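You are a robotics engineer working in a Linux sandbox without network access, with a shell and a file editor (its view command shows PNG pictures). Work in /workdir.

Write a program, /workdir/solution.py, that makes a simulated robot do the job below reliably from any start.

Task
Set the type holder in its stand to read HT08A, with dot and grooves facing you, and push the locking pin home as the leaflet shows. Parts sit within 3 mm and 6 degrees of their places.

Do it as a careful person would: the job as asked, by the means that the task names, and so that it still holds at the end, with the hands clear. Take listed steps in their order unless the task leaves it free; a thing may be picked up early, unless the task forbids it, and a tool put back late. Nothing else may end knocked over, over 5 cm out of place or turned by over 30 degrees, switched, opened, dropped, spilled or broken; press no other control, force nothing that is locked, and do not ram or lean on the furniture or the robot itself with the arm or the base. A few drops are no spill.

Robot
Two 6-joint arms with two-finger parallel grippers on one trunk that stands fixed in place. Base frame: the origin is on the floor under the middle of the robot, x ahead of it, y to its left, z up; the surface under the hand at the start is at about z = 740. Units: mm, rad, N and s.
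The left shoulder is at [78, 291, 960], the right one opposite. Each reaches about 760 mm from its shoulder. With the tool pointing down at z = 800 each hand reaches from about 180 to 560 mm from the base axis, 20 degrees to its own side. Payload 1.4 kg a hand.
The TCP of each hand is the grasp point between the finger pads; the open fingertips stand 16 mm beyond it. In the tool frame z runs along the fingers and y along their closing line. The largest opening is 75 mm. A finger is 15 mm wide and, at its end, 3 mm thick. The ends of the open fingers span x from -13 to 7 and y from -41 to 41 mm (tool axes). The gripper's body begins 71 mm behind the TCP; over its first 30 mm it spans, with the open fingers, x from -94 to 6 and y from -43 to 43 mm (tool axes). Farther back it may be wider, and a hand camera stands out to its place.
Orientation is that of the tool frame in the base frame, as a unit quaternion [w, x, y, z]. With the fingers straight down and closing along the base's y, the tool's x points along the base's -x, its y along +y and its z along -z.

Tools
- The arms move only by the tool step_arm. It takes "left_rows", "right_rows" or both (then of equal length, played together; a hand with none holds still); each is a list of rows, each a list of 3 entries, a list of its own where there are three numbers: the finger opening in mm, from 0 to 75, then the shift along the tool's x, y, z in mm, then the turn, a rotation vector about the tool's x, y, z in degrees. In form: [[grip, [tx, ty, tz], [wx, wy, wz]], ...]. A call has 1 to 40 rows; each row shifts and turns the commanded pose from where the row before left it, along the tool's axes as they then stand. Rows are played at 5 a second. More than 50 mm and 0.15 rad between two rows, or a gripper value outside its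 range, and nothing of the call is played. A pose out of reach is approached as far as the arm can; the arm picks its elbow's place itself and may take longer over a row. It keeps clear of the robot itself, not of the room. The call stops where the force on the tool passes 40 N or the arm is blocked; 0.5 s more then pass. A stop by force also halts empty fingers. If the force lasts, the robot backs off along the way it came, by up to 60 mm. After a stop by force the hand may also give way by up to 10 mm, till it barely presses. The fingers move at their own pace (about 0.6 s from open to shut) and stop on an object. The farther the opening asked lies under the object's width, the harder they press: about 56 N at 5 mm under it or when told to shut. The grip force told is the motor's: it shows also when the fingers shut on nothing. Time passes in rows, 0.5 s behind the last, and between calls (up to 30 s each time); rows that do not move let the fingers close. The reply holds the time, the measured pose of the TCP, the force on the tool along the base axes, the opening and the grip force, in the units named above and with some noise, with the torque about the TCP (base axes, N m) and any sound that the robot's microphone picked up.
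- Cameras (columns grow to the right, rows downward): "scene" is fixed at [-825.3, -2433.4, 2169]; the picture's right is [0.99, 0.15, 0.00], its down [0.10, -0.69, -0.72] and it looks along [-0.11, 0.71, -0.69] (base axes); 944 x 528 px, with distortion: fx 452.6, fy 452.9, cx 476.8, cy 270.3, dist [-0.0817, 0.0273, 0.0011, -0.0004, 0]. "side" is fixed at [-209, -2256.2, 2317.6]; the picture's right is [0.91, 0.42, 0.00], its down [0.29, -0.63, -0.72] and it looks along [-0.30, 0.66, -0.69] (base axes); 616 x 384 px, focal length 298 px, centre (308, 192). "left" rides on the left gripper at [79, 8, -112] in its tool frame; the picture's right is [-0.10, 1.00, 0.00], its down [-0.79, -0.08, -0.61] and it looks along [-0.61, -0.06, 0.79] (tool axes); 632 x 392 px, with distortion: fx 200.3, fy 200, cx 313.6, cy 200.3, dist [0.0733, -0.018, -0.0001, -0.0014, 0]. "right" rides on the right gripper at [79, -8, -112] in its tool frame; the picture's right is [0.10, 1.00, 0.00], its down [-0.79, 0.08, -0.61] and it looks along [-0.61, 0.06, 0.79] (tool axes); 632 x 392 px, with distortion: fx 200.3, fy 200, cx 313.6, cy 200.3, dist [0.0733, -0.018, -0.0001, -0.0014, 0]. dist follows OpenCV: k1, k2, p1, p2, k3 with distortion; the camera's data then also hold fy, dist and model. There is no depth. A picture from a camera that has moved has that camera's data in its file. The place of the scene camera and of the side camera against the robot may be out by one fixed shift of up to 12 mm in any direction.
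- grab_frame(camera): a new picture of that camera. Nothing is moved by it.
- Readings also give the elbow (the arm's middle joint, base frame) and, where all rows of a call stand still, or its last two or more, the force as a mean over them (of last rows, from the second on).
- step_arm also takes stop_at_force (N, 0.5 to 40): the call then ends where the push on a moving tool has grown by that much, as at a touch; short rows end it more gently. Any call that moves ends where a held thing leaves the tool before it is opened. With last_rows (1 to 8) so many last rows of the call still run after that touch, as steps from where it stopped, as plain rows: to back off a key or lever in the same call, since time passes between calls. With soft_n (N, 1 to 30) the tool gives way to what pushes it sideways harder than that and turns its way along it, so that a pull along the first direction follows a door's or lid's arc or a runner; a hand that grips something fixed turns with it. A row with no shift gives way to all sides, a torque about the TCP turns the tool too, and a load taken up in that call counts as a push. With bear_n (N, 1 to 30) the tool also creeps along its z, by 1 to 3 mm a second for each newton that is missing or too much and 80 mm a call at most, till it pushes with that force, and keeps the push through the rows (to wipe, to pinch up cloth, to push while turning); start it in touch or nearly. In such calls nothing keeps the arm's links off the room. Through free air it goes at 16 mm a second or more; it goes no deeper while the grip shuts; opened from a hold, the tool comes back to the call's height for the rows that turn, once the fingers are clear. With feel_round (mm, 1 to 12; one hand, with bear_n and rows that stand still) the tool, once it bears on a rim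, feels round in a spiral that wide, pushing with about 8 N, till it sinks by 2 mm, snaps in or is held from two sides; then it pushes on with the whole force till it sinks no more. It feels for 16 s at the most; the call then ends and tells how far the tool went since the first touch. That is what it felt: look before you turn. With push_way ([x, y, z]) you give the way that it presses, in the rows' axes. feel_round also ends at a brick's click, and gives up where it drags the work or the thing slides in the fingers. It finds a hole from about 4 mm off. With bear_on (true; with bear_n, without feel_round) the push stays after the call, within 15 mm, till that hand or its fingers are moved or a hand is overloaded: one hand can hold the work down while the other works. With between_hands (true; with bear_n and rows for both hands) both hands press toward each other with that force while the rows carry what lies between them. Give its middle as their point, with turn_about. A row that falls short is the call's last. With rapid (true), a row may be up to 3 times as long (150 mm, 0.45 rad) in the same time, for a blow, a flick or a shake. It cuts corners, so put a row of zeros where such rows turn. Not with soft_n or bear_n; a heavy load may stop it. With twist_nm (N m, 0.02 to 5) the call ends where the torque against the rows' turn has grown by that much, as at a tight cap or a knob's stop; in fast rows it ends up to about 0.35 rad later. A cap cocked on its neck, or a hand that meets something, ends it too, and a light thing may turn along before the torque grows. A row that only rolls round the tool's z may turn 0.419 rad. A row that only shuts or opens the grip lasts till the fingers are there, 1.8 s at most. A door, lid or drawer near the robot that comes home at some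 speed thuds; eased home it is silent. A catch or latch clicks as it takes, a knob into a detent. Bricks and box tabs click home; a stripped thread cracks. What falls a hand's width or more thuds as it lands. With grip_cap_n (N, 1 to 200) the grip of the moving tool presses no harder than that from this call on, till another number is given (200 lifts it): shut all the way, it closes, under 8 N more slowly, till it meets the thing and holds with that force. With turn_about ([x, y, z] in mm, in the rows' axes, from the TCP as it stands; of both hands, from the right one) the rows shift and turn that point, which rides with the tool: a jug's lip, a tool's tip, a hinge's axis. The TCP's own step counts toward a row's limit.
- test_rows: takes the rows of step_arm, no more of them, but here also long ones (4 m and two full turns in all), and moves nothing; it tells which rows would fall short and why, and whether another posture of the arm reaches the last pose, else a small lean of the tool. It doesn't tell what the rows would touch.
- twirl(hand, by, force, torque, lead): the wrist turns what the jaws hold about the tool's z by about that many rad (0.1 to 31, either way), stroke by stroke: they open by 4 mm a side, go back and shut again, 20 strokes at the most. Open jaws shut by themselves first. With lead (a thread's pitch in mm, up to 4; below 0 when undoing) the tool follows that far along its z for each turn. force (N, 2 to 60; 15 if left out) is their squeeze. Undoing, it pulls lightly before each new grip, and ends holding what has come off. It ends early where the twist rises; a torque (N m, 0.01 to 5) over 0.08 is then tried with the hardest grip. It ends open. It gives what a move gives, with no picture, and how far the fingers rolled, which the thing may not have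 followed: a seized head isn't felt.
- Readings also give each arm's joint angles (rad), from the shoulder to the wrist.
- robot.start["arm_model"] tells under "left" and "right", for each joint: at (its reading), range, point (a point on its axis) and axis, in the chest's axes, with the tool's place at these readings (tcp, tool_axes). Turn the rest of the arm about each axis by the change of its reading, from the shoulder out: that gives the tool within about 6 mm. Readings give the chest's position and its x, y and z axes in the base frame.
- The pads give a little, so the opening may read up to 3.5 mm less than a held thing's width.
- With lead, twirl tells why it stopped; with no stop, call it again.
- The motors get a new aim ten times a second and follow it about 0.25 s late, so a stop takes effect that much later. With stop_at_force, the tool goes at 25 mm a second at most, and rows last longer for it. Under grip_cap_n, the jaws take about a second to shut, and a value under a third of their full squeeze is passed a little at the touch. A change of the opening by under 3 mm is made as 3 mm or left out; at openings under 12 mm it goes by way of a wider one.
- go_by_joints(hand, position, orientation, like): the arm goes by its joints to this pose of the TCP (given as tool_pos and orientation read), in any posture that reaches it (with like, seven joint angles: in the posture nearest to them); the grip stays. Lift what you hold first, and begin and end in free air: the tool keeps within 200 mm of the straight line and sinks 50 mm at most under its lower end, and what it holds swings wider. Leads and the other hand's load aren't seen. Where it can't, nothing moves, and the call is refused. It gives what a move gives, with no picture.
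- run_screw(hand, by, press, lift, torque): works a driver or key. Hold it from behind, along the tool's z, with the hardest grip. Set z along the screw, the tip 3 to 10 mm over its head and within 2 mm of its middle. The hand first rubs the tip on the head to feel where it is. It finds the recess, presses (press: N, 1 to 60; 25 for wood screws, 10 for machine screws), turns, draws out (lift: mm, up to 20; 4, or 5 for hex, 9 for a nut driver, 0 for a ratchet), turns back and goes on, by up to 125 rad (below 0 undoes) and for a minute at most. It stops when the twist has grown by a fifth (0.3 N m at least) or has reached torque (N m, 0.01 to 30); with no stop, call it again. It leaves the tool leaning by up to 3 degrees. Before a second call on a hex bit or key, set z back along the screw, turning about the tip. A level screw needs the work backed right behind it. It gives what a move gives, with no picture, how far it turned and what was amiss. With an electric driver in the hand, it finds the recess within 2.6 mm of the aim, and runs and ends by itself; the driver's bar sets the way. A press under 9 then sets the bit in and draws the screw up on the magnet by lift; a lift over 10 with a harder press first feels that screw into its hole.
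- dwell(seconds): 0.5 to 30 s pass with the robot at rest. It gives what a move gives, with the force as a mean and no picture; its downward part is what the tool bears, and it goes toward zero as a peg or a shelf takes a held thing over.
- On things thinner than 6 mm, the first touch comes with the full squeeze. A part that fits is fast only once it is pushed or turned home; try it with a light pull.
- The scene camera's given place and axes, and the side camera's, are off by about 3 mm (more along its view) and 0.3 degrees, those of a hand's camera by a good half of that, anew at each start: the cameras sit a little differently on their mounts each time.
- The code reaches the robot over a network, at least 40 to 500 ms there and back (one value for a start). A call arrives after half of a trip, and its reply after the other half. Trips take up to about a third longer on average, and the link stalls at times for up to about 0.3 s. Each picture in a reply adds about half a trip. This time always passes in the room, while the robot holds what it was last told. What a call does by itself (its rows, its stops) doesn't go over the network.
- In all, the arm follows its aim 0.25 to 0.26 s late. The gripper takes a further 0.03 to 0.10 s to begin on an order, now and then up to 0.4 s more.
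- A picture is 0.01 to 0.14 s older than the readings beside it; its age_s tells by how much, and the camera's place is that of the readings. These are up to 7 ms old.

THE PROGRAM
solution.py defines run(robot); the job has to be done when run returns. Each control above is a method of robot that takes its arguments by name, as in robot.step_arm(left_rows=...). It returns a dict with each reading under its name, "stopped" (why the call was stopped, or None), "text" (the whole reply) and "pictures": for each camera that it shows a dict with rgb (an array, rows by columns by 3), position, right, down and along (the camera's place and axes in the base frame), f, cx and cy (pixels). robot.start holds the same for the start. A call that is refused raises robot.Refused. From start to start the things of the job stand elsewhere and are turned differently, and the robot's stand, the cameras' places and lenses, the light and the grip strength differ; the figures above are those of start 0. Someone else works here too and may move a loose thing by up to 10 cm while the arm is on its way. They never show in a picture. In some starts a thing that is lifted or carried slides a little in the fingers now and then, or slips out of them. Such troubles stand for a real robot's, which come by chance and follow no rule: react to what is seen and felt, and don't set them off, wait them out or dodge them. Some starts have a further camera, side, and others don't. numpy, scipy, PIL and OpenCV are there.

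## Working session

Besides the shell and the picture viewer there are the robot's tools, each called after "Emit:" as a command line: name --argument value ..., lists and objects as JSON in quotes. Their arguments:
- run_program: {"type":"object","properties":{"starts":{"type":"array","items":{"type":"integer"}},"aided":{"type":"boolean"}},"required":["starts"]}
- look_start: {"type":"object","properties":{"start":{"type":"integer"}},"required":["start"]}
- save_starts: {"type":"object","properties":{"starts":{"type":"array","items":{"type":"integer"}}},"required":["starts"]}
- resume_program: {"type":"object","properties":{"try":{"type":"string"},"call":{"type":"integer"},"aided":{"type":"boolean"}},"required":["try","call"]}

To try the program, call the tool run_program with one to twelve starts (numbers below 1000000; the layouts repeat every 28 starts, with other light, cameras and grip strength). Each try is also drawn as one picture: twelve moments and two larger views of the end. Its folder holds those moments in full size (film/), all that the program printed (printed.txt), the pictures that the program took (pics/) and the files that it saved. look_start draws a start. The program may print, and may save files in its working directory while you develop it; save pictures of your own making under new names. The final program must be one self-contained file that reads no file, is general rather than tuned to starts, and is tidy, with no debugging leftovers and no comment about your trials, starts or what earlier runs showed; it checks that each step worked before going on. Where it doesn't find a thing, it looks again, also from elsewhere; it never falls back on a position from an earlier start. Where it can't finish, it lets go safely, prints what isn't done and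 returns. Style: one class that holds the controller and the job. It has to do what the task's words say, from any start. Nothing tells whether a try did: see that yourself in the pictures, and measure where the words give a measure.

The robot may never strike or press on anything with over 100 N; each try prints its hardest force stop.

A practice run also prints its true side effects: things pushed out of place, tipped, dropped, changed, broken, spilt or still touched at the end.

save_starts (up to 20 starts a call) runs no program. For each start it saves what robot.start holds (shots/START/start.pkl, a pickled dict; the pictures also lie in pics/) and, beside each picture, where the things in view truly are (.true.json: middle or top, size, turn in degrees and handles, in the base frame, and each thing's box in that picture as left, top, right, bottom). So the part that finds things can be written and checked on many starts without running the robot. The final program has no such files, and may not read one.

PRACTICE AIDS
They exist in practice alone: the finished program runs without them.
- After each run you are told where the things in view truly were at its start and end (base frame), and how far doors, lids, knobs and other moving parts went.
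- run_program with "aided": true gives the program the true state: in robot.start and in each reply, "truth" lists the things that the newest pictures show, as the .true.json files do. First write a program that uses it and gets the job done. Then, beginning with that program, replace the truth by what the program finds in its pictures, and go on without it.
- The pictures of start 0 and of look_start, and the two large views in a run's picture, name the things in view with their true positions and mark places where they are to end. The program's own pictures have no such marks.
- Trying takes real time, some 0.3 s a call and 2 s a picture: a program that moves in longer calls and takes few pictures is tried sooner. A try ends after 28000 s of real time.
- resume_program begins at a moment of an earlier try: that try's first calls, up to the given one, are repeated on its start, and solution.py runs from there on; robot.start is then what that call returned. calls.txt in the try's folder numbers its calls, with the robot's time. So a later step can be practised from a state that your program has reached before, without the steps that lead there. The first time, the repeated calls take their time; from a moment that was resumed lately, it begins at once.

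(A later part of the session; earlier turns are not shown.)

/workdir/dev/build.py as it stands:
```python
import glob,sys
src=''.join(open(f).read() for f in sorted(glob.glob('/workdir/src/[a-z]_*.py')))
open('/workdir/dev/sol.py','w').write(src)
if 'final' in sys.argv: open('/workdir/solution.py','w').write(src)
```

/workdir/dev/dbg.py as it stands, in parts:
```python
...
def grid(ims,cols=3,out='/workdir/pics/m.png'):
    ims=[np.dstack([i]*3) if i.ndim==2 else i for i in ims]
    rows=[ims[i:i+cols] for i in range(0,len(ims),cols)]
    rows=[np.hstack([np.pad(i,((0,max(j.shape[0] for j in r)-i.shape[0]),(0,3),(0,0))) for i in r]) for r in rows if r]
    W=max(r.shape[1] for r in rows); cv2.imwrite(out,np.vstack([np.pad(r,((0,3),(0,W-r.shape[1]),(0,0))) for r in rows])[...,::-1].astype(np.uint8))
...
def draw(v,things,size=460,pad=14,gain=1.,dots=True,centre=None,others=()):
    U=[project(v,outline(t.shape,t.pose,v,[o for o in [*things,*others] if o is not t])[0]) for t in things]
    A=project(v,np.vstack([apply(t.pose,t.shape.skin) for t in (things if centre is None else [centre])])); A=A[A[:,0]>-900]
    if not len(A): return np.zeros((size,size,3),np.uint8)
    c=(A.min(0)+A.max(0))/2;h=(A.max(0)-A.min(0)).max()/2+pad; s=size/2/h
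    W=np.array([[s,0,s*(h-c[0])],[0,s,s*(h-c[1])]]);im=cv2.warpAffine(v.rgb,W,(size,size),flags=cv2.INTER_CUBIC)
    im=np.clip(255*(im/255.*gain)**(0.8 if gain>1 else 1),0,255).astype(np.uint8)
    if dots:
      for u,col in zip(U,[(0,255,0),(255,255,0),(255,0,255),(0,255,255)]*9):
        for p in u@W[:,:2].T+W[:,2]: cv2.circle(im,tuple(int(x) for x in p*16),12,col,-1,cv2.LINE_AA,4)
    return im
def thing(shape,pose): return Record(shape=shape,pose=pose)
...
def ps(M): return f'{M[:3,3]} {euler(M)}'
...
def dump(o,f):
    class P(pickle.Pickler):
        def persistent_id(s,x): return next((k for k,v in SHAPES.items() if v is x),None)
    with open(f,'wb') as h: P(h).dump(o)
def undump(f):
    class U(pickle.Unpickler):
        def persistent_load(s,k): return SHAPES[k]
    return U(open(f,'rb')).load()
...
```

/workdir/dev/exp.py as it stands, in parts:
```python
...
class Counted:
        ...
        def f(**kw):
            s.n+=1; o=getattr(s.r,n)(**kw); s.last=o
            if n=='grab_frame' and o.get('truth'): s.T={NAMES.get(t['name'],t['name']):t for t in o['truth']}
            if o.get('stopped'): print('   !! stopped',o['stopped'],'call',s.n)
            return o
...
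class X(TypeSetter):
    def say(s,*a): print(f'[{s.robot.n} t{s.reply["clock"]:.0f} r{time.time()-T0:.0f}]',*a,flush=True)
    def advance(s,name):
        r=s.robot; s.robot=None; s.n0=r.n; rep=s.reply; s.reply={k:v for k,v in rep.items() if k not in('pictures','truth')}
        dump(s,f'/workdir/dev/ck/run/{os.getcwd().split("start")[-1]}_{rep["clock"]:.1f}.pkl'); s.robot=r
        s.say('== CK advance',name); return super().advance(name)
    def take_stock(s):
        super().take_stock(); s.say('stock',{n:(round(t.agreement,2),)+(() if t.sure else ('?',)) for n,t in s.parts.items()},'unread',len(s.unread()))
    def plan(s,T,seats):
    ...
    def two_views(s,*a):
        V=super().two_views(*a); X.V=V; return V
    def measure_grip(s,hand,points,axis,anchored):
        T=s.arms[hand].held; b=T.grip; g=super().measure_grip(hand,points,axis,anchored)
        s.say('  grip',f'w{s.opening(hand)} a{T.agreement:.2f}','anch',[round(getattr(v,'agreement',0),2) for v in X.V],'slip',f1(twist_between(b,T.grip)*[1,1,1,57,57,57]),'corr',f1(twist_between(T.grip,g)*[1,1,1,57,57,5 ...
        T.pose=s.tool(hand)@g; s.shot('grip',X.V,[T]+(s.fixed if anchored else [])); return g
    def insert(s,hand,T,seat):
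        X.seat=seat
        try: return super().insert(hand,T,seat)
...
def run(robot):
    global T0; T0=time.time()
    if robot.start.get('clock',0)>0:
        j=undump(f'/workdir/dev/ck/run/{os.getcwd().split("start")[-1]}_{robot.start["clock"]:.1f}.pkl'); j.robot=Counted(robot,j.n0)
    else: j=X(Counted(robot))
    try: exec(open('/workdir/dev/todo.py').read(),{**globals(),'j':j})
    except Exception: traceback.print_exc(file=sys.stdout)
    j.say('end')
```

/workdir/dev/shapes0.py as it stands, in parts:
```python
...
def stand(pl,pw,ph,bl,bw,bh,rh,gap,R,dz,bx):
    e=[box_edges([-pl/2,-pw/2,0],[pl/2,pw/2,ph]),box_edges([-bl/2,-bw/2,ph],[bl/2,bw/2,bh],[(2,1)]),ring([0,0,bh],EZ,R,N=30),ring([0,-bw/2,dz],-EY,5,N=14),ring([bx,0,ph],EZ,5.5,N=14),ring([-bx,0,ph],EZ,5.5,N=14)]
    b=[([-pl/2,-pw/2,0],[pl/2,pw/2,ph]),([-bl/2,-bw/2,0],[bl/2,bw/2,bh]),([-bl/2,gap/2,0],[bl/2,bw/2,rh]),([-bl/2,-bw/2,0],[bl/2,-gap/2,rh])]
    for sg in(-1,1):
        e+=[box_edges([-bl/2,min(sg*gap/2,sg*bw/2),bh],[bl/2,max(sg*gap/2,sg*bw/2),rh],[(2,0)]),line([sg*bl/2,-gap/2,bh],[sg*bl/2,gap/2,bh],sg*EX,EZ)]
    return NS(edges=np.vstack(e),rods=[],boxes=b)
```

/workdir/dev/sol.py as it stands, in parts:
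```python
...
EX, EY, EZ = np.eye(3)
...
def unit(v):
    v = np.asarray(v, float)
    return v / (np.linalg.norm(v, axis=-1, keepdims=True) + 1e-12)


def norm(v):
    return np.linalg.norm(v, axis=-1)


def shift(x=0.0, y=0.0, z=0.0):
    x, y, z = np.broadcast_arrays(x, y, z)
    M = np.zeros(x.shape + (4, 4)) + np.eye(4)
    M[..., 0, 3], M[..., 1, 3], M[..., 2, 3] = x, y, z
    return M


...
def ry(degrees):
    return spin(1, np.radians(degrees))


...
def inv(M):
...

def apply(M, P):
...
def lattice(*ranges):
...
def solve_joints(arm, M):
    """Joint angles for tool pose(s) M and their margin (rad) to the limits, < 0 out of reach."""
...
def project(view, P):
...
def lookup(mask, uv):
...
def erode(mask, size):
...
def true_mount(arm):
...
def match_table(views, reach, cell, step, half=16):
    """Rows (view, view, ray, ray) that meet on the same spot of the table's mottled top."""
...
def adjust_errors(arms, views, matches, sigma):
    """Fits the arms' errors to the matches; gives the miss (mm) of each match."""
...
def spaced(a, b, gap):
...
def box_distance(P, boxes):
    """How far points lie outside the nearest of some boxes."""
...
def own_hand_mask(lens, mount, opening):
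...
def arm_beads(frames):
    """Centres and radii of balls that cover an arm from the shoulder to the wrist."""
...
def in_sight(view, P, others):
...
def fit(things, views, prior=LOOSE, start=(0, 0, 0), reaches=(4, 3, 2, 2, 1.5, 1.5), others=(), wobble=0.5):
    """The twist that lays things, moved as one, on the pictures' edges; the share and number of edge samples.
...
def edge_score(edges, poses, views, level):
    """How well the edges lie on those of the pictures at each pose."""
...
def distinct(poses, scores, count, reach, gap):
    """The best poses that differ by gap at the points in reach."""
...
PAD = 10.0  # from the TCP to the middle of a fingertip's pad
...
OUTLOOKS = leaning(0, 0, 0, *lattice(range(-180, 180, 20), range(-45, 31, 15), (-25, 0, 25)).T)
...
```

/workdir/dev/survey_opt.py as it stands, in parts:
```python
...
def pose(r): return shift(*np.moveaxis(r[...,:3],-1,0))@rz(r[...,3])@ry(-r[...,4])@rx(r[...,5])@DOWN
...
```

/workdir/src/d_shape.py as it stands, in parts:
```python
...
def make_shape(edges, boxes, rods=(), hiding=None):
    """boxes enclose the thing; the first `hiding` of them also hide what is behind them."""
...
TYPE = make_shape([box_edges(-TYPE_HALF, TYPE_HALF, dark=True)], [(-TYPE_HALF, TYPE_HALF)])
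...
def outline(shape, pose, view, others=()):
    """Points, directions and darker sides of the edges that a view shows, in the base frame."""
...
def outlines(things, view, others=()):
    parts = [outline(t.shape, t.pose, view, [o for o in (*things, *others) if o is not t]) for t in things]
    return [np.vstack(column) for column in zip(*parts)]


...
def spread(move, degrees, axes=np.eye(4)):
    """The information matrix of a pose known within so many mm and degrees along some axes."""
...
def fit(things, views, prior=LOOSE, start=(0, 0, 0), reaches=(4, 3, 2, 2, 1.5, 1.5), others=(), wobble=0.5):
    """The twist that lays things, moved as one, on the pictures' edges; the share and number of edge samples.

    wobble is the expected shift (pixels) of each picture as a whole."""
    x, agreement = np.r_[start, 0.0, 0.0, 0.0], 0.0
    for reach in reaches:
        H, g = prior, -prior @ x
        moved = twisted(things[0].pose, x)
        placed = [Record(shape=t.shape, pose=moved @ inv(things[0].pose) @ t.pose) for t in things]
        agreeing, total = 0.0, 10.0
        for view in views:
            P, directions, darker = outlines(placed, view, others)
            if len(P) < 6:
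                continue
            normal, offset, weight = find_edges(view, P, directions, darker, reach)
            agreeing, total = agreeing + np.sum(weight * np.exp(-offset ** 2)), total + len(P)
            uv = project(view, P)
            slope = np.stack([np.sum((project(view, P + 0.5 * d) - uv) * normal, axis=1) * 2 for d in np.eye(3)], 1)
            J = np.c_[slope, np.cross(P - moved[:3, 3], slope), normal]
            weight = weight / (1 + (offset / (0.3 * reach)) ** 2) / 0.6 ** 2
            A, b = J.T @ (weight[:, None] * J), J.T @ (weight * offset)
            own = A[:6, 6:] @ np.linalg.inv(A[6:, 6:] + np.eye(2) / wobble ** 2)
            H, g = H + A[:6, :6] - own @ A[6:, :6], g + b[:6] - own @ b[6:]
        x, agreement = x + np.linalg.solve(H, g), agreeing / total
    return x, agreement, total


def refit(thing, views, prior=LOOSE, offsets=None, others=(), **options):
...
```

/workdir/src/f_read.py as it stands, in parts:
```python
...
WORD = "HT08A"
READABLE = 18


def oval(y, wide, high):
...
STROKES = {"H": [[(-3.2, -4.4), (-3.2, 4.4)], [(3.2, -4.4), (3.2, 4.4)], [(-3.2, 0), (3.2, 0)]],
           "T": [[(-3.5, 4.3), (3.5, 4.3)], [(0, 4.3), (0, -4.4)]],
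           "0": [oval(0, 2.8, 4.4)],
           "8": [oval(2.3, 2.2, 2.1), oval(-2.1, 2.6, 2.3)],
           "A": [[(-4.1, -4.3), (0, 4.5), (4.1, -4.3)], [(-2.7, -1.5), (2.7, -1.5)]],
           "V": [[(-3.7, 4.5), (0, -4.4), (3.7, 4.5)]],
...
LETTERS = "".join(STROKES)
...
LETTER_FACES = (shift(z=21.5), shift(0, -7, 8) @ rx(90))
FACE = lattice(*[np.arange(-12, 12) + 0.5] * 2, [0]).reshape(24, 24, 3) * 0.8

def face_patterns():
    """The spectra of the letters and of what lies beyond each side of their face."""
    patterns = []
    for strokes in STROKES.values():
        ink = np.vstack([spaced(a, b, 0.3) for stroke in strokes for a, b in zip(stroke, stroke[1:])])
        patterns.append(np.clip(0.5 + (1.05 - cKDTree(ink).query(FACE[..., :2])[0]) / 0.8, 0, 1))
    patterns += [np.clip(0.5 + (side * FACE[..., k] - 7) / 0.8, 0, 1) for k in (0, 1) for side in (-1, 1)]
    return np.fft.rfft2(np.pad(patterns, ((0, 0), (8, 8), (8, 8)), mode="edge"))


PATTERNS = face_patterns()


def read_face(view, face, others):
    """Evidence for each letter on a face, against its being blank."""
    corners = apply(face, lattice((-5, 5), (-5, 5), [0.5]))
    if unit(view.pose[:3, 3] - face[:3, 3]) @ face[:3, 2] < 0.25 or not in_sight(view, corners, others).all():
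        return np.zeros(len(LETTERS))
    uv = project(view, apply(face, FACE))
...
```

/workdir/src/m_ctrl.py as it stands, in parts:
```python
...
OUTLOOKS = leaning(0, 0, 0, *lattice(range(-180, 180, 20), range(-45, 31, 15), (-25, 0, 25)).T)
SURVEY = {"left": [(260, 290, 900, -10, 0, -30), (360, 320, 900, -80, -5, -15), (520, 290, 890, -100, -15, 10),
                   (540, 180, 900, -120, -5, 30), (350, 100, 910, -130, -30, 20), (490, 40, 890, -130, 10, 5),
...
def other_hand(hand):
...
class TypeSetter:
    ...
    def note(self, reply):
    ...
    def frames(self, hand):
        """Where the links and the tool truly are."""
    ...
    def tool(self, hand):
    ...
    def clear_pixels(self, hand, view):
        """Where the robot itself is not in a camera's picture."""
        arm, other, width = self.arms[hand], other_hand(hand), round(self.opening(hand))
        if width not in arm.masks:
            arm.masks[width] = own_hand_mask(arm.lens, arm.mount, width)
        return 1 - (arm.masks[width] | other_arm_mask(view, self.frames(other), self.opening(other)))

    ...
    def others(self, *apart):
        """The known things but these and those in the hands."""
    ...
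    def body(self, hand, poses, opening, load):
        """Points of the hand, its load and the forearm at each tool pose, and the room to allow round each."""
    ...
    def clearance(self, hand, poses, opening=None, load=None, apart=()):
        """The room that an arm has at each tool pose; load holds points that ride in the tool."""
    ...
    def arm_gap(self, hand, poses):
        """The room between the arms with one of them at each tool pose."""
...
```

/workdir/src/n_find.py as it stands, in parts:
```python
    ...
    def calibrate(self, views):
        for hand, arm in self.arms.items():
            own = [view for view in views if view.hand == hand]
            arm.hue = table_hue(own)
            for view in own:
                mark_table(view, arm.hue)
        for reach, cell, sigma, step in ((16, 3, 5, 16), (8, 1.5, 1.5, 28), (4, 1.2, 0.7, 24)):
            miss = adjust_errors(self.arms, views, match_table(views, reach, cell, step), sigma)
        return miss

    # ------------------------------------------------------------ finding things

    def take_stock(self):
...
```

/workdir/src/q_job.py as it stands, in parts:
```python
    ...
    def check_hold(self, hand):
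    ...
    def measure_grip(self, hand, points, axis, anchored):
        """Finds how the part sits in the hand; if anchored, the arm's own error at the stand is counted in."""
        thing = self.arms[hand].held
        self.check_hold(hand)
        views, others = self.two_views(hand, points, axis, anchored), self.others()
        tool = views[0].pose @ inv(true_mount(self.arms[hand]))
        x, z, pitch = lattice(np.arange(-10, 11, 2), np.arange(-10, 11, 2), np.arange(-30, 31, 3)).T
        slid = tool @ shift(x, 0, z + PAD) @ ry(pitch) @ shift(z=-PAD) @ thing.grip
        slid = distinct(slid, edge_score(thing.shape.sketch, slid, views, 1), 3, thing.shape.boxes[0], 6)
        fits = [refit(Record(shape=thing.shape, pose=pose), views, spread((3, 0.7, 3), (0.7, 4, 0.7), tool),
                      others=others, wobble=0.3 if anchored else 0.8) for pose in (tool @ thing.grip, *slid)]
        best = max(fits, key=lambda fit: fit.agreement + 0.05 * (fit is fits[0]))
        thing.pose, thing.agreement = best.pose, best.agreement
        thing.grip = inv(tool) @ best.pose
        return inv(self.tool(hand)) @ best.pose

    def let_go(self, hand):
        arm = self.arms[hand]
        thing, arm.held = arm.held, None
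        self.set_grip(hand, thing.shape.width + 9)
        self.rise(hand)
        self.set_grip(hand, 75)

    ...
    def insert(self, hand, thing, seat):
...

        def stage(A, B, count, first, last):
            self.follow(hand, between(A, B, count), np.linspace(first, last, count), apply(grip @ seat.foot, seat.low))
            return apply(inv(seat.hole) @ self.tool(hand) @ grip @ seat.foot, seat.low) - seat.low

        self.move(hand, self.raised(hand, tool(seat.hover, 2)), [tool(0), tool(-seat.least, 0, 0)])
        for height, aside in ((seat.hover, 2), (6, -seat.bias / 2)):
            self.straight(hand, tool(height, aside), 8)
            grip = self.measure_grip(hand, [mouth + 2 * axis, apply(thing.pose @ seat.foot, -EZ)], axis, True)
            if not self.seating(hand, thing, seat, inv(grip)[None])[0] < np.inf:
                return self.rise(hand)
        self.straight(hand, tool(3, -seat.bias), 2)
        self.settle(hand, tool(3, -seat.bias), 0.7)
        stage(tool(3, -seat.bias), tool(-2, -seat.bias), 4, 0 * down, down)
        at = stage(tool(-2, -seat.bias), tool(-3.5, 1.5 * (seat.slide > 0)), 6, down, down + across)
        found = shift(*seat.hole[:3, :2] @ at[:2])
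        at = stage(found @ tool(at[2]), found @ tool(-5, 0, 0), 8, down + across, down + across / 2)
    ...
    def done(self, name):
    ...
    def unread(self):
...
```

```bash
cd /workdir/runs/020_start11; head -20 printed.txt; ls *.png; cat calls.txt | sed -n 84,102p | cut -c1-150; cd /workdir/dev; python3 -c "
from dbg import *
grid([cv2.imread(f)[...,::-1] for f in sorted(glob.glob('/workdir/runs/020_start11/0*.png'))],2)"
```

```text
[42 t87 r48] stock {'holder': (np.float64(0.49),), 'pin': (np.float64(0.61),), 'M': (np.float64(0.7),), 'T': (np.float64(0.76),), 'V': (np.float64(0.76),), 'H': (np.float64(0.78),), 'X': (np.float64(0.71),), '0': (np.float64(0.6), '?'), '8': (np.float64(0.74),), 'A': (np.float64(0.78),)} unread 0
[42 t87 r48] == CK advance holder
[42 t87 r49] plan holder left c4.6 o43 [  0.    0.  -13.5] x[-1.  0.  0.] z[-0.  0. -1.] low [-0. -9. -0.]
[44 t118 r54]   place a0.46 n177 [-0.2 -1.1 -0.5  0.1 -0.1 -0.1]
[46 t119 r55]   place a0.62 n177 [-0.9 -2.   0.3 -0.5  0.2  0.1]
[55 t132 r63]   grip w26.9 a0.60 anch [np.float64(0.54), np.float64(0.62)] slip [ 1.6 -0.4 -0.2  0.2  0.6 -0.1] corr [ 0.9 -0.3 -2.  -0.3  0.1  0.1]
[58 t134 r65]   grip w26.9 a0.56 anch [np.float64(0.58), np.float64(0.59)] slip [-0.1 -0.1  0.4  0.  -0.   0. ] corr [-0.9 -0.9 -3.4 -0.1 -0.1  0.5]
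[65 t143 r71]     stage low [-2.1  1.9 -1.3] rot [9.  0.6 0. ] F [1.5, -3.7, 6.3]
[66 t145 r72]     stage low [-1.3 -1.1 -4.3] rot [9.2 0.2 0.2] F [1.3, -0.1, -5.0]
[67 t148 r74]     stage low [-0.2 -2.1 -5.3] rot [ 0.1 -0.3 -0.2] F [-6.0, 3.5, -4.9]
[68 t151 r76]     stage low [  0.2  -1.5 -37.7] rot [-0.1 -0.2 -0.2] F [-1.6, 1.2, 4.4]
[69 t153 r78]     stage low [  0.6  -2.  -39. ] rot [-0.1 -0.2 -0.2] F [1.0, -1.1, 10.8]
[70 t154 r79]     stage low [  0.3  -0.4 -40.9] rot [-0.1 -0.1  0.4] F [-5.8, 3.9, 0.0]
[75 t160 r81]   seat a0.61 proud -0.2 [-0.1  0.3 -0.2 -0.4  0.4 -0.2] ([470.0, 100.0, 784.0], -90.0, 0)
[75 t160 r81] == CK advance H
[75 t160 r82] plan H left c3.7 o30 [ 3. -0.  6.] x[ 1. -0.  0.] z[ 0. -0. -1.] low [7. 7. 0.]
[77 t165 r84]   place a0.66 n62 [ 0.7  0.8 -0.1 -0.2  0.   0.2]
[79 t167 r85]   place a0.60 n62 [-0.3 -0.3 -0.2 -0.2  0.  -0.3]
[88 t184 r90]   grip w13.3 a0.58 anch [np.float64(0.64)] slip [-0.1 -0.4  0.7  0.2 -3.  -0. ] corr [-1.3 -0.3 -1.8  0.4  0.2  0. ]
[90 t186 r91]   grip w13.3 a0.44 anch [np.float64(0.65)] slip [  5.2   0.2  -0.4   0.2 -30.1   0.1] corr [ 0.9  0.3 -3.   0.6  0.1  0.3]
055_grip.png
058_grip.png
075_seat.png
088_grip.png
090_grip.png
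film.png
84 173.2 s step_arm
85 176.0 s step_arm
86 182.2 s step_arm
87 183.6 s step_arm
88 183.7 s grab_frame
89 185.6 s step_arm
90 185.8 s grab_frame
91 194.5 s step_arm
92 197.9 s step_arm
93 198.8 s step_arm
94 199.8 s step_arm
95 200.8 s step_arm
96 201.7 s step_arm
97 202.7 s step_arm
98 204.4 s step_arm
99 206.6 s step_arm
100 209.2 s step_arm
101 211.6 s step_arm
102 213.9 s step_arm
```

View /workdir/pics/m.png

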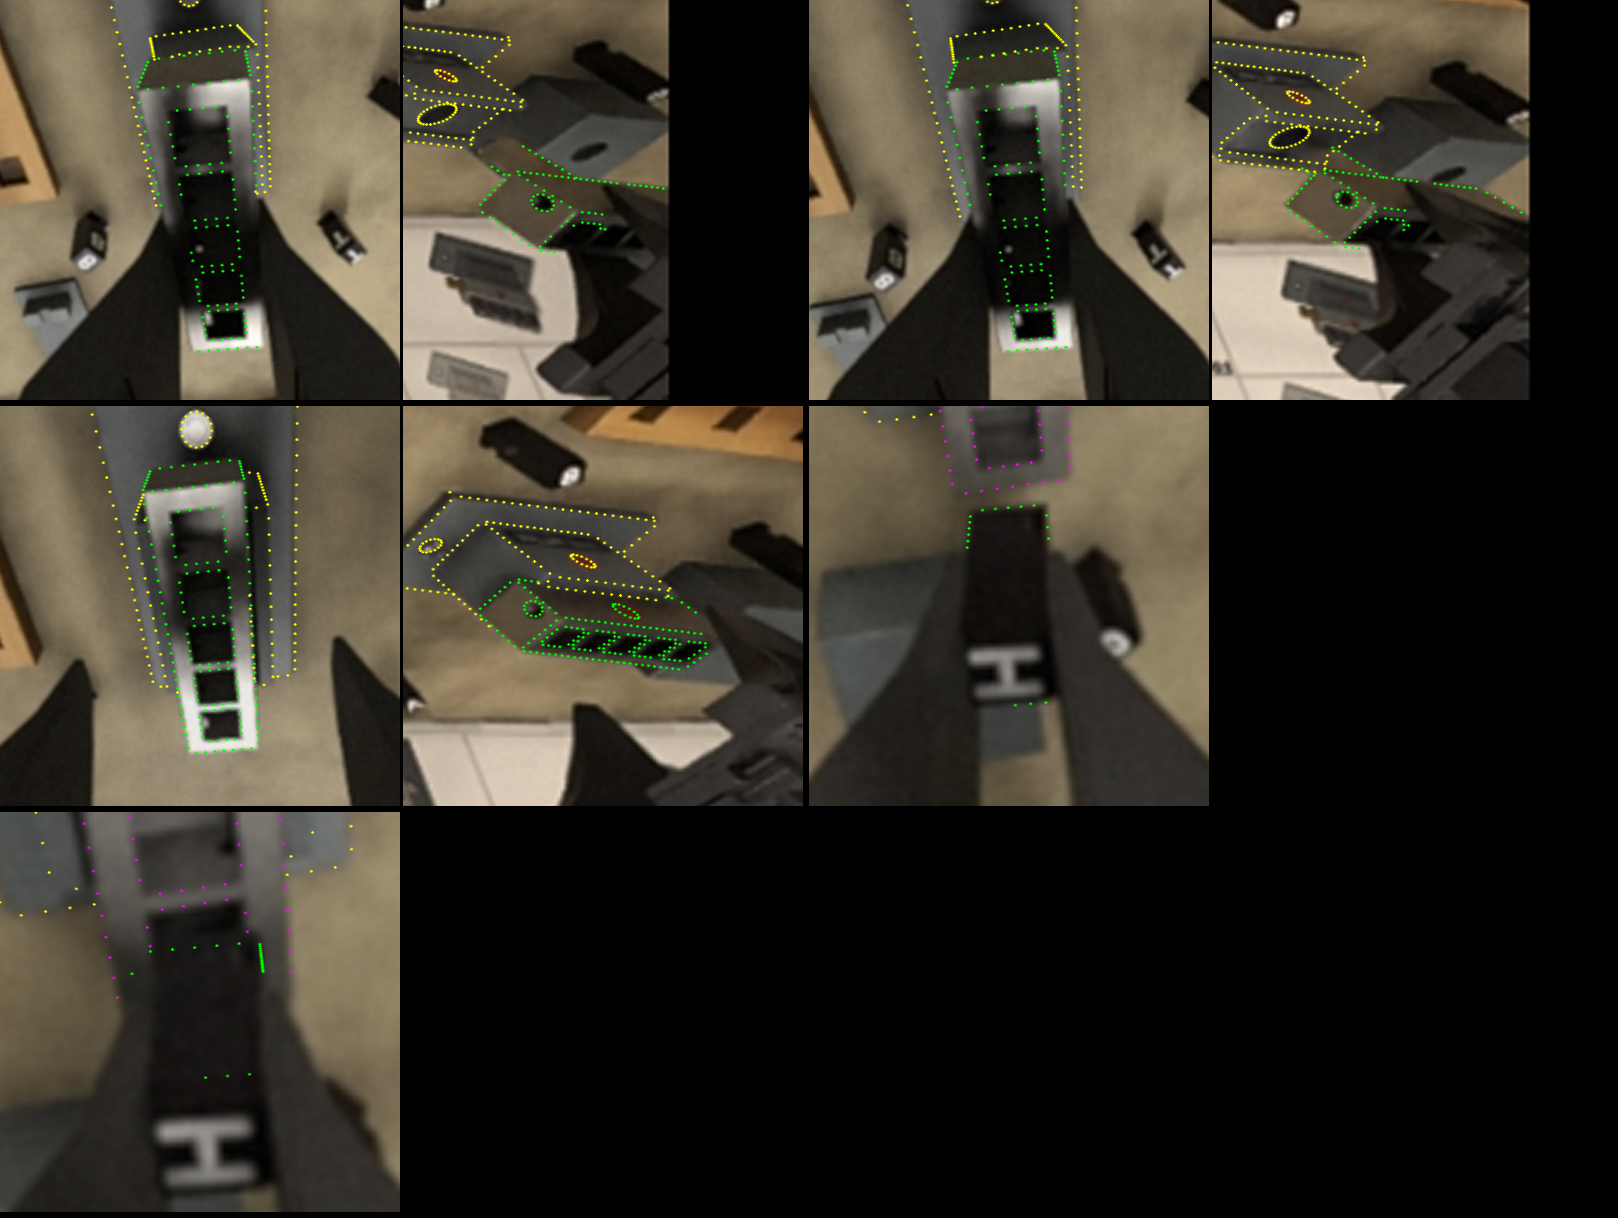

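```bash
cd /workdir; python3 - <<'E'
p='src/f_read.py'; s=open(p).read()
s=s.replace('''def face_patterns():
    """The spectra of the letters and of what lies beyond each side of their face."""
    patterns = []
    for strokes in STROKES.values():
        ink = np.vstack([spaced(a, b, 0.3) for stroke in strokes for a, b in zip(stroke, stroke[1:])])
        patterns.append(np.clip(0.5 + (1.05 - cKDTree(ink).query(FACE[..., :2])[0]) / 0.8, 0, 1))
''','''def segments(letter):
    return [(np.r_[a, 0], np.r_[b, 0]) for stroke in STROKES[letter] for a, b in zip(stroke, stroke[1:])]


def ink_distance(letter, P):
    return cKDTree(np.vstack([spaced(a, b, 0.3) for a, b in segments(letter)])).query(P)[0] - PEN


def letter_edges(letter):
    """The outlines of a type's letters, on its top and its front."""
    edges = []
    for a, b in segments(letter):
        count = round(norm(b - a) / 1.2) or 1
        for out in np.outer((-1, 1), np.cross(EZ, unit(b - a))):
            edges += [[a + (b - a) * (k + 0.5) / count + PEN * out, unit(b - a), EZ, EZ, out] for k in range(count)]
    edges = np.array(edges)
    edges = edges[ink_distance(letter, edges[:, 0] + 0.3 * edges[:, 4]) > 0.25]
    return np.vstack([edges @ face[:3, :3].T + np.outer(np.eye(5)[0], face[:3, 3]) for face in LETTER_FACES])


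def face_patterns():
    """The spectra of the letters and of what lies beyond each side of their face."""
    patterns = [np.clip(0.5 - ink_distance(letter, FACE) / 0.8, 0, 1) for letter in LETTERS]
''')
s=s.replace('READABLE = 18\n','READABLE = 18\nPEN = 1.05  # half the width of a stroke\n')
s=s.replace('''PATTERNS = face_patterns()
''','''PATTERNS = face_patterns()
LETTERED = {letter: make_shape([TYPE.edges, letter_edges(letter)], TYPE.boxes) for letter in LETTERS}


def detailed(thing):
    """A thing's shape with all the edges that are known of it."""
    return LETTERED[thing.name] if thing.shape is TYPE and getattr(thing, "sure", False) else thing.shape
''')
open(p,'w').write(s)
p='src/d_shape.py'; s=open(p).read()
s=s.replace("parts = [outline(t.shape, t.pose, view,","parts = [outline(detailed(t), t.pose, view,")
s=s.replace("placed = [Record(shape=t.shape, pose=moved @","placed = [Record(shape=detailed(t), pose=moved @")
open(p,'w').write(s)
p='src/q_job.py'; s=open(p).read()
s=s.replace("edge_score(thing.shape.sketch, slid","edge_score(detailed(thing).sketch, slid").replace("refit(Record(shape=thing.shape, pose=pose), views, spread((3, 0.7","refit(Record(shape=detailed(thing), pose=pose), views, spread((3, 0.7")
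open(p,'w').write(s)
p='dev/dbg.py'; s=open(p).read()
s=s.replace("outline(t.shape,t.pose,v,","outline(detailed(t),t.pose,v,")
open(p,'w').write(s)
p='dev/exp.py'; s=open(p).read()
s=s.replace("""        V=super().two_views(*a); X.V=V; return V
""","""        V=super().two_views(*a); X.V=V
        if len(V)<2: s.say('  ONE VIEW'); s.keep('oneview',a)
        return V
    def keep(s,tag,extra=None):
        r=s.robot; s.robot=None; s.reply={k:v for k,v in s.reply.items() if k not in('pictures','truth')}
        dump((s,extra),f'{r.n:03d}_{tag}.pkl'); s.robot=r
""")
s=s.replace("{n:(round(t.agreement,2),)+(() if t.sure else ('?',)) for n,t in s.parts.items()},'unread',len(s.unread()))","' '.join(f'{n}:{t.agreement:.2f}'+('' if t.sure else '?') for n,t in s.parts.items()),'unread',len(s.unread()),'stand',ps(s.stand.pose))")
s=s.replace("[round(getattr(v,'agreement',0),2) for v in X.V]","[round(float(getattr(v,'agreement',0)),2) for v in X.V]")
s=s.replace("def say(s,*a): print(f'[{s.robot.n} t{s.reply[\"clock\"]:.0f} r{time.time()-T0:.0f}]',*a,flush=True)","def say(s,*a): print(f'[{s.robot.n} t{s.reply[\"clock\"]:.0f}]',*a,file=LOG,flush=True)")
s=s.replace("global T0; T0=time.time()","global T0,LOG; T0=time.time(); LOG=open('log.txt','w'); out=sys.stdout; sys.stdout=LOG")
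s=s.replace("    j.say('end')","    j.say('end',round(time.time()-T0)); sys.stdout=out")
open(p,'w').write(s)
E
cd dev; python3 build.py; python3 -c "
from dbg import *
print({k:len(v.edges) for k,v in LETTERED.items()})"; cat > todo.py <<'E'
if j.room is None: j.take_stock()
for n in ('holder','H','T'):
    for _ in range(2):
        if not j.done(n): j.advance(n)
E
```

```text
{'H': 160, 'T': 148, '0': 168, '8': 216, 'A': 160, 'V': 156, 'M': 172, 'X': 168}
```

Emit:
resume_program --try "020_start11" --call 75 --aided true

```text
start 11: the program crashed; ended at 161 s after 0 calls; force stops 0; side effects: none; picture: runs/021_start11/film.png
truly, at the start (base frame, mm): type holder middle [246.0, 131.0, 773.0], turned -101.0 degrees; figure eight type middle [392.0, 35.0, 761.0], turned 123.0 degrees; letter a type middle [576.0, 87.0, 761.0], turned 143.0 degrees; letter h type middle [309.0, 288.0, 761.0], turned 126.0 degrees; figure zero type middle [441.0, 230.0, 761.0], turned -141.0 degrees; letter t type middle [549.0, 4.0, 761.0], turned -138.0 degrees; locking pin middle [281.0, -115.0, 745.0], turned -4.0 degrees; pin rest middle [350.0, -45.0, 752.0], turned -90.0 degrees; letter v type middle [317.0, 219.0, 767.0], turned -90.0 degrees; letter x type middle [317.0, 127.0, 767.0], turned -90.0 degrees; letter m type middle [363.0, 173.0, 767.0], turned -90.0 degrees; medium collet middle [315.0, -215.0, 760.0], turned -90.0 degrees; type block middle [340.0, 150.0, 748.0], turned -90.0 degrees; chuck body middle [405.0, -218.0, 779.0], turned -90.0 degrees; small collet middle [315.0, -280.0, 760.0], turned -90.0 degrees; chuck body middle [475.0, -218.0, 779.0], turned -90.0 degrees
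truly, at the end (base frame, mm): type holder middle [470.0, 100.0, 784.0], turned -90.0 degrees; figure eight type middle [392.0, 35.0, 761.0], turned 123.0 degrees; letter a type middle [576.0, 87.0, 761.0], turned 143.0 degrees; figure zero type middle [441.0, 230.0, 761.0], turned -141.0 degrees; letter t type middle [549.0, 4.0, 761.0], turned -138.0 degrees; locking pin middle [281.0, -115.0, 745.0], turned -4.0 degrees; letter m type middle [363.0, 173.0, 767.0], turned -90.0 degrees; type block middle [340.0, 150.0, 748.0], turned -90.0 degrees; letter x type middle [317.0, 127.0, 767.0], turned -90.0 degrees; holder block middle [500.0, 250.0, 759.0], turned -90.0 degrees; large collet middle [315.0, -345.0, 760.0], turned -90.0 degrees; knurled nut middle [320.0, -425.0, 752.0], turned -90.0 degrees; letter v type middle [317.0, 219.0, 767.0], turned -90.0 degrees; pin rest middle [350.0, -45.0, 752.0], turned -90.0 degrees; small collet middle [315.0, -280.0, 760.0], turned -90.0 degrees; medium collet middle [315.0, -215.0, 760.0], turned -90.0 degrees
Traceback (most recent call last):
  File "/workdir/dev/exp.py", line 61, in run
    j=undump(f'/workdir/dev/ck/run/{os.getcwd().split("start")[-1]}_{robot.start["clock"]:.1f}.pkl'); j.robot=Counted(robot,j.n0)
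  File "/workdir/dev/dbg.py", line 98, in undump
    return U(open(f,'rb')).load()
             ~~~~^^^^^^^^
FileNotFoundError: [Errno 2] No such file or directory: '/workdir/dev/ck/run/11_160.7.pkl'
```

```bash
cd /workdir/dev; ls ck/run; python3 - <<'E'
p='exp.py'; s=open(p).read()
s=s.replace("""        j=undump(f'/workdir/dev/ck/run/{os.getcwd().split("start")[-1]}_{robot.start["clock"]:.1f}.pkl'); j.robot=Counted(robot,j.n0)""",
"""        F=glob.glob(f'/workdir/dev/ck/run/{os.getcwd().split("start")[-1]}_*.pkl'); c=robot.start['clock']; gap=lambda f:abs(float(f.split('_')[-1][:-4])-c)
        best=min(map(gap,F)); f=max([f for f in F if gap(f)<best+1.5],key=os.path.getmtime); print('resume',c,f)
        j=undump(f); j.robot=Counted(robot,j.n0); j.note(robot.start)""")
open(p,'w').write(s)
E
du -sh ck ../runs; df -h /workdir | tail -1
```

```text
11_160.4.pkl
11_86.9.pkl
93M	ck
564M	../runs
/dev/vda        252G  2.2G   79G   3% /
```

Emit:
resume_program --try "020_start11" --call 75 --aided true

```text
start 11: the program ran to its end; ended at 204 s after 26 calls; force stops 0; side effects: type h is still touched; picture: runs/022_start11/film.png
truly, at the start (base frame, mm): type holder middle [246.0, 131.0, 773.0], turned -101.0 degrees; figure eight type middle [392.0, 35.0, 761.0], turned 123.0 degrees; letter a type middle [576.0, 87.0, 761.0], turned 143.0 degrees; letter h type middle [309.0, 288.0, 761.0], turned 126.0 degrees; figure zero type middle [441.0, 230.0, 761.0], turned -141.0 degrees; letter t type middle [549.0, 4.0, 761.0], turned -138.0 degrees; locking pin middle [281.0, -115.0, 745.0], turned -4.0 degrees; pin rest middle [350.0, -45.0, 752.0], turned -90.0 degrees; letter v type middle [317.0, 219.0, 767.0], turned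 -90.0 degrees; letter x type middle [317.0, 127.0, 767.0], turned -90.0 degrees; letter m type middle [363.0, 173.0, 767.0], turned -90.0 degrees; medium collet middle [315.0, -215.0, 760.0], turned -90.0 degrees; type block middle [340.0, 150.0, 748.0], turned -90.0 degrees; chuck body middle [405.0, -218.0, 779.0], turned -90.0 degrees; small collet middle [315.0, -280.0, 760.0], turned -90.0 degrees; chuck body middle [475.0, -218.0, 779.0], turned -90.0 degrees
truly, at the end (base frame, mm): type holder middle [470.0, 100.0, 784.0], turned -90.0 degrees; figure eight type middle [392.0, 35.0, 761.0], turned 123.0 degrees; letter a type middle [576.0, 87.0, 761.0], turned 143.0 degrees; letter h type middle [470.0, 143.0, 862.0], turned -91.0 degrees; figure zero type middle [441.0, 230.0, 761.0], turned -141.0 degrees; letter t type middle [549.0, 4.0, 761.0], turned -138.0 degrees; locking pin middle [281.0, -115.0, 745.0], turned -4.0 degrees; letter m type middle [363.0, 173.0, 767.0], turned -90.0 degrees; holder block middle [500.0, 250.0, 759.0], turned -90.0 degrees; type block middle [340.0, 150.0, 748.0], turned -90.0 degrees; large collet middle [315.0, -345.0, 760.0], turned -90.0 degrees; letter x type middle [317.0, 127.0, 767.0], turned -90.0 degrees; knurled nut middle [320.0, -425.0, 752.0], turned -90.0 degrees; letter v type middle [317.0, 219.0, 767.0], turned -90.0 degrees; small collet middle [315.0, -280.0, 760.0], turned -90.0 degrees; medium collet middle [315.0, -215.0, 760.0], turned -90.0 degrees
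```

```bash
cd /workdir; cat > dev/show.py <<'E'
import sys,glob,os
from dbg import *
d=sorted(glob.glob('/workdir/runs/*'))[-1] if len(sys.argv)<2 or sys.argv[1]=='-' else glob.glob(f'/workdir/runs/{int(sys.argv[1]):03d}_*')[0]
F=sorted(glob.glob(d+'/[0-9]*.png'))
if len(sys.argv)>2: F=[f for f in F if any(os.path.basename(f).startswith(f'{int(k):03d}') for k in sys.argv[2:])]
print(d,[os.path.basename(f) for f in F])
grid([cv2.imread(f)[...,::-1] for f in F],2)
E
cat runs/$(ls runs | tail -1)/log.txt | cut -c1-220; cd dev; python3 show.py
```

```text
resume 160.7 /workdir/dev/ck/run/11_160.4.pkl
[75 t161] == CK advance H
[75 t161] plan H left c3.7 o30 [ 3. -0.  6.] x[ 1. -0.  0.] z[ 0. -0. -1.] low [7. 7. 0.]
[77 t165]   place a0.72 n90 [ 0.3  1.6 -0.1 -0.3 -0.1 -0.3]
[79 t167]   place a0.68 n90 [-0.3 -1.3 -0.1 -0.2 -0.1 -0.4]
[88 t183]   ONE VIEW
[88 t183]   grip w13.3 a0.67 anch [0.65] slip [-1.2 -0.6 -0.1 -0.3 -2.1  0. ] corr [-1.  -0.2 -2.   0.3  0.1  0.1]
[90 t185]   ONE VIEW
[90 t185]   grip w13.3 a0.59 anch [0.64] slip [ 6.4  0.  -6.1  0.5  4.7 -0.2] corr [ 0.7  0.2 -3.1  0.6  0.1  0.3]
[97 t195]     stage low [-1.6 -3.2  1.7] rot [-6.4  6.3 -0.6] F [2.4, 0.5, 21.6]
[98 t197]     stage low [ 1.9 -1.3  2.9] rot [-7.   6.  -0.6] F [-0.8, 2.1, 19.0]
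[99 t199]     stage low [ 2.5 -4.8  2.5] rot [-0.6 -0.4 -0.2] F [-0.3, 3.5, 23.1]
[100 t202]     stage low [ 2.6 -7.7 -2.9] rot [-0.4 -0.4 -0.2] F [0.6, 4.9, 27.4]
Traceback (most recent call last):
  File "/workdir/dev/exp.py", line 65, in run
    try: exec(open('/workdir/dev/todo.py').read(),{**globals(),'j':j})
         ~~~~^^^^^^^^^^^^^^^^^^^^^^^^^^^^^^^^^^^^^^^^^^^^^^^^^^^^^^^^^
  File "<string>", line 4, in <module>
  File "/workdir/dev/exp.py", line 18, in advance
    s.say('== CK advance',name); return super().advance(name)
                                        ~~~~~~~~~~~~~~~^^^^^^
  File "/workdir/dev/sol.py", line 1974, in advance
    return self.carry(thing, self.seats(name))
           ~~~~~~~~~~^^^^^^^^^^^^^^^^^^^^^^^^^
  File "/workdir/dev/sol.py", line 1934, in carry
    self.insert(step.hand, thing, step.seat)
    ~~~~~~~~~~~^^^^^^^^^^^^^^^^^^^^^^^^^^^^^
  File "/workdir/dev/exp.py", line 45, in insert
    try: return super().insert(hand,T,seat)
                ~~~~~~~~~~~~~~^^^^^^^^^^^^^
  File "/workdir/dev/sol.py", line 1896, in insert
    raise Trouble(f"the {title(thing.name)} didn't go in")
sol.Trouble: the type H didn't go in
[101 t204] end 17
/workdir/runs/022_start11 ['088_grip.png', '090_grip.png']
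```

View /workdir/pics/m.png

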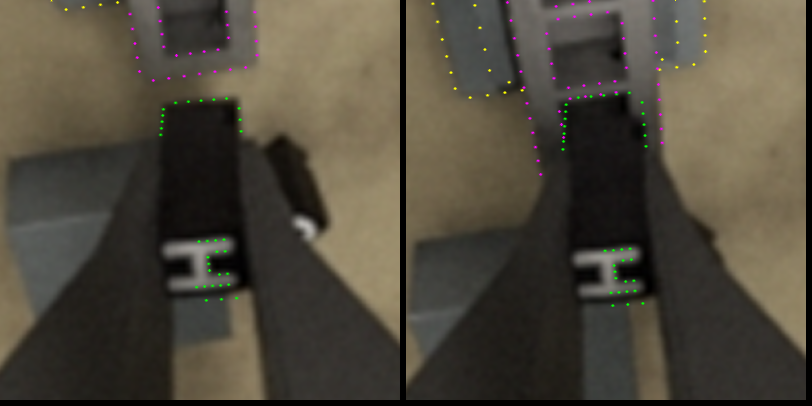

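```bash
cd /workdir/dev; cat > tmp5.py <<'E'
from dbg import *
import exp
j,(hand,points,axis,anch)=undump('/workdir/runs/022_start11/090_oneview.pkl')
h=other_hand(hand); arm=j.arms[h]; points=np.array(points); here=j.tool(h); reach=(175,215,270)
print(ps(j.tool(hand)),ps(here),points)
targets = apply(arm.mount, (np.array(reach)[:, None, None] * unit([(0, 0, 1), (0, -1, 3)])).reshape(-1, 3))
poses = (shift(*points.mean(axis=0)) @ OUTLOOKS[:, None] @ shift(*-targets.T)).reshape(-1, 4, 4)
print(len(poses)); poses=poses[solve_joints(arm, poses)[1] > 0.12]; print(len(poses))
c=j.clearance(h,poses); g=j.arm_gap(h,poses); print((c>18).sum(),(g>25).sum(),((c>18)&(g>25)).sum(), g[c>18].max())
for P in poses[(c>18)&(g>25)]:
    view = Record(lens=arm.lens, pose=P @ true_mount(arm)); view.clear = erode(j.clear_pixels(h, view), 9)
    print(view.pose[:3,3]-points.mean(0),in_sight(view,points,j.others()),lookup(view.clear,project(view,points)),project(view,points)[0])
E
python3 tmp5.py | head -30
```

```text
[466.47 127.67 858.31] [173.37   4.57 -90.56] [ 304.79 -373.15  950.5 ] [-179.34   -1.61 -177.98] [[465.48 133.34 819.03]
 [462.58 135.77 820.66]]
1944
234
189 0 0 13.764173505197778
```

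```bash
cd /workdir/dev; cat >> tmp5.py <<'E'
for k in np.argsort(-g*(c>18))[:8]:
    P=poses[k]; print(ps(P),(P@arm.mount)[:3,3]-points.mean(0),g[k],c[k])
print(arm.links, j.frames(hand)[:,:3,3])
P,room=j.body(h,poses[[k]],None,None); fr=j.frames(hand); ce,si=arm_beads(fr)
a=box_distance(apply(inv(fr[6]),P),HAND_OUTLINE)[0]-room; b=(np.min(norm(P[:,:,None]-ce)-si,axis=2)-20)[0]-room
print(a.min(),apply(inv(poses[k]),P[0][a.argmin()]),b.min(),apply(inv(poses[k]),P[0][b.argmin()]),room[b.argmin()])
E
python3 tmp5.py | tail -26
```

```text
 [462.58 135.77 820.66]]
1944
234
189 0 0 13.764173505197778
[372.31  46.7  860.  ] [-155.   30. -120.] [-186.65 -172.55   91.04] 13.764173505197778 65.53587499222176
[349.44  84.03 865.23] [-180.   30. -160.] [-228.69 -100.59  102.38] 10.156478954898297 45.43610930507894
[347.79  83.37 860.  ] [-155.   30. -140.] [-234.41  -98.31   91.04] 9.84709701525287 22.960256155543654
[345.59  84.03 853.94] [155.  30. 180.] [-235.86 -104.93   79.1 ] 9.750853213706183 37.446588856448386
[370.01  46.57 853.94] [ 155.   30. -160.] [-185.75 -179.28   79.1 ] 4.792335610647395 58.964722491176545
[471.28  80.84 839.7 ] [155. -45. 120.] [-33.33 -92.26 144.92] -33.0538438541131 4.386918194422803
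[483.97  90.96 852.  ] [155. -30. 140.] [-30.15 -72.6  156.35] -36.834353309051835 4.623243519836478
[467.86  86.77 852.  ] [155. -30. 120.] [-53.17 -57.91 156.35] -26.457942094108603 12.656577476577544
[[  60.   -300.    960.  ]
 [  20.01    0.      0.  ]
 [   0.      0.    264.01]
 [   0.      0.    252.26]
 [   0.      0.     73.98]
 [   0.      0.      0.  ]
 [  44.01    0.03  166.35]] [[  60.    300.    960.  ]
 [  79.01  293.67  960.  ]
 [ 259.65  233.55 1142.85]
 [ 495.48  155.05 1099.72]
 [ 486.06  158.19 1026.47]
 [ 486.06  158.19 1026.47]
 [ 466.47  127.67  858.31]]
-16.457942094108603 [  31.   24. -112.] 4.9643562312833325 [ 101.   30. -101.] 7.0
```

```bash
cd /workdir/dev; ls ../runs/022_start11/pics | head; cat > tmp5.py <<'E'
from dbg import *
import exp
j,(hand,points,axis,anch)=undump('/workdir/runs/022_start11/090_oneview.pkl')
f=sorted(glob.glob('/workdir/runs/022_start11/pics/*left.png'))
arm=j.arms['left']; ims=[]
for ff,w in ((f[-2],13),(f[0],75)):
    im=cv2.imread(ff)[...,::-1]; m=own_hand_mask(arm.lens,arm.mount,w)
    im=cv2.resize((255*(im/255.)**0.6).astype(np.uint8)[150:,150:480],None,fx=2.4,fy=2.4,interpolation=cv2.INTER_CUBIC); m=cv2.resize(m[150:,150:480],None,fx=2.4,fy=2.4,interpolation=cv2.INTER_NEAREST)
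    im[(m-erode(m,3))>0]=(0,255,0); ims.append(im)
grid(ims,2)
E
python3 tmp5.py
```

```text
094_left.json
094_left.png
096_left.json
096_left.png
098_left.json
098_left.png
109_left.json
109_left.png
111_left.json
111_left.png
```

View /workdir/pics/m.png

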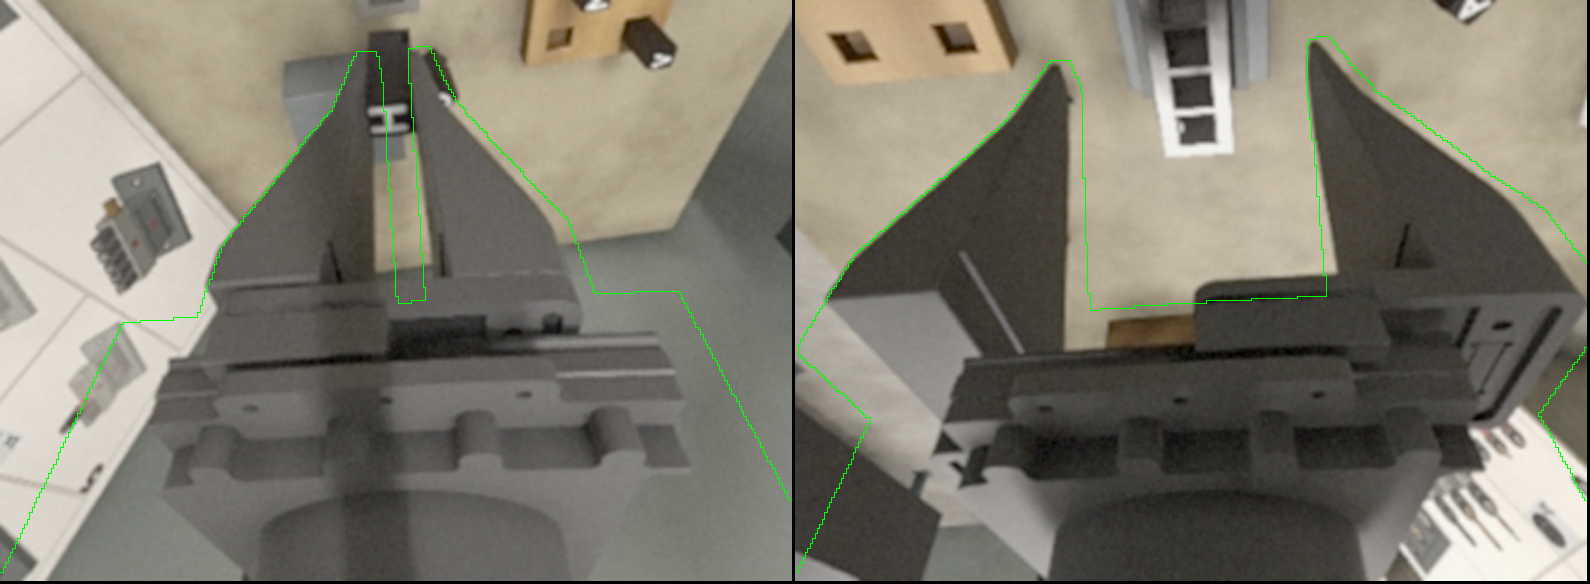

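```bash
cd /workdir; python3 - <<'E'
p='src/m_ctrl.py'; s=open(p).read()
s=s.replace("own_hand_mask(arm.lens, arm.mount, width)","own_hand_mask(arm.lens, true_mount(arm), width)")
s=s.replace("SURVEY = {","SIGHTS = unit([(0, 0, 1), (0, -0.4, 1), (0.7, -0.2, 1), (-0.7, -0.2, 1)])  # in a camera's frame\nSURVEY = {",1)
open(p,'w').write(s)
p='src/n_find.py'; s=open(p).read()
s=s.replace("unit([(0, 0, 1), (0, -1, 3)])","SIGHTS")
s=s.replace("""            miss = adjust_errors(self.arms, views, match_table(views, reach, cell, step), sigma)
        return miss
""","""            miss = adjust_errors(self.arms, views, match_table(views, reach, cell, step), sigma)
        for arm in self.arms.values():
            arm.masks = {}
        return miss
""")
open(p,'w').write(s)
p='src/q_job.py'; s=open(p).read()
a=s.index("    def measure_grip"); b=s.index("    def let_go")
s=s[:a]+'''    def measure_grip(self, hand, points, axis, anchored, anew=True):
        """Finds how the part sits in the hand; if anchored, the arm's own error at the stand is counted in."""
        thing = self.arms[hand].held
        self.check_hold(hand)
        views, others, shape = self.two_views(hand, points, axis, anchored), self.others(), detailed(thing)
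        tool = views[0].pose @ inv(true_mount(self.arms[hand]))
        poses, prior = [tool @ thing.grip], spread((1, 0.5, 1), (0.5, 1, 0.5), tool)
        if anew:
            x, z, pitch = lattice(np.arange(-10, 11, 2), np.arange(-10, 11, 2), np.arange(-30, 31, 3)).T
            slid = tool @ shift(x, 0, z + PAD) @ ry(pitch) @ shift(z=-PAD) @ thing.grip
            poses += list(distinct(slid, edge_score(shape.sketch, slid, views, 1), 3, shape.boxes[0], 6))
            prior = spread((3, 0.7, 3), (0.7, 4, 0.7), tool)
        fits = [refit(Record(shape=shape, pose=pose), views, prior, others=others, wobble=0.3 if anchored else 0.8,
                      reaches=(4, 3, 2, 2, 1.5, 1.5)[0 if anew else 2:]) for pose in poses]
        best = max(fits, key=lambda fit: fit.agreement + 0.08 * (fit is fits[0]))
        thing.pose, thing.agreement = best.pose, best.agreement
        thing.grip = inv(tool) @ best.pose
        return inv(self.tool(hand)) @ best.pose

'''+s[b:]
s=s.replace("apply(thing.pose @ seat.foot, -EZ)], axis, True)","apply(thing.pose @ seat.foot, -EZ)], axis, True,\n                                     height == seat.hover)")
open(p,'w').write(s)
p='dev/exp.py'; s=open(p).read()
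s=s.replace("def measure_grip(s,hand,points,axis,anchored):","def measure_grip(s,hand,points,axis,anchored,*a):").replace("super().measure_grip(hand,points,axis,anchored)","super().measure_grip(hand,points,axis,anchored,*a)")
s=s.replace("j.note(robot.start)","j.note(robot.start); [a.masks.clear() for a in j.arms.values()]")
open(p,'w').write(s)
E
cd dev; python3 build.py; cat > /workdir/L <<'E'
#!/bin/bash
cd /workdir; d=runs/$(ls runs | tail -1); [ -n "$1" ] && [ "$1" != "-" ] && d=$(ls -d runs/$(printf %03d $1)_*); echo $d; cut -c1-200 $d/log.txt | grep -v '^ *[~^]*$' | grep -E "${2:-.}"
E
chmod +x /workdir/L
```

```text
(no output)
```

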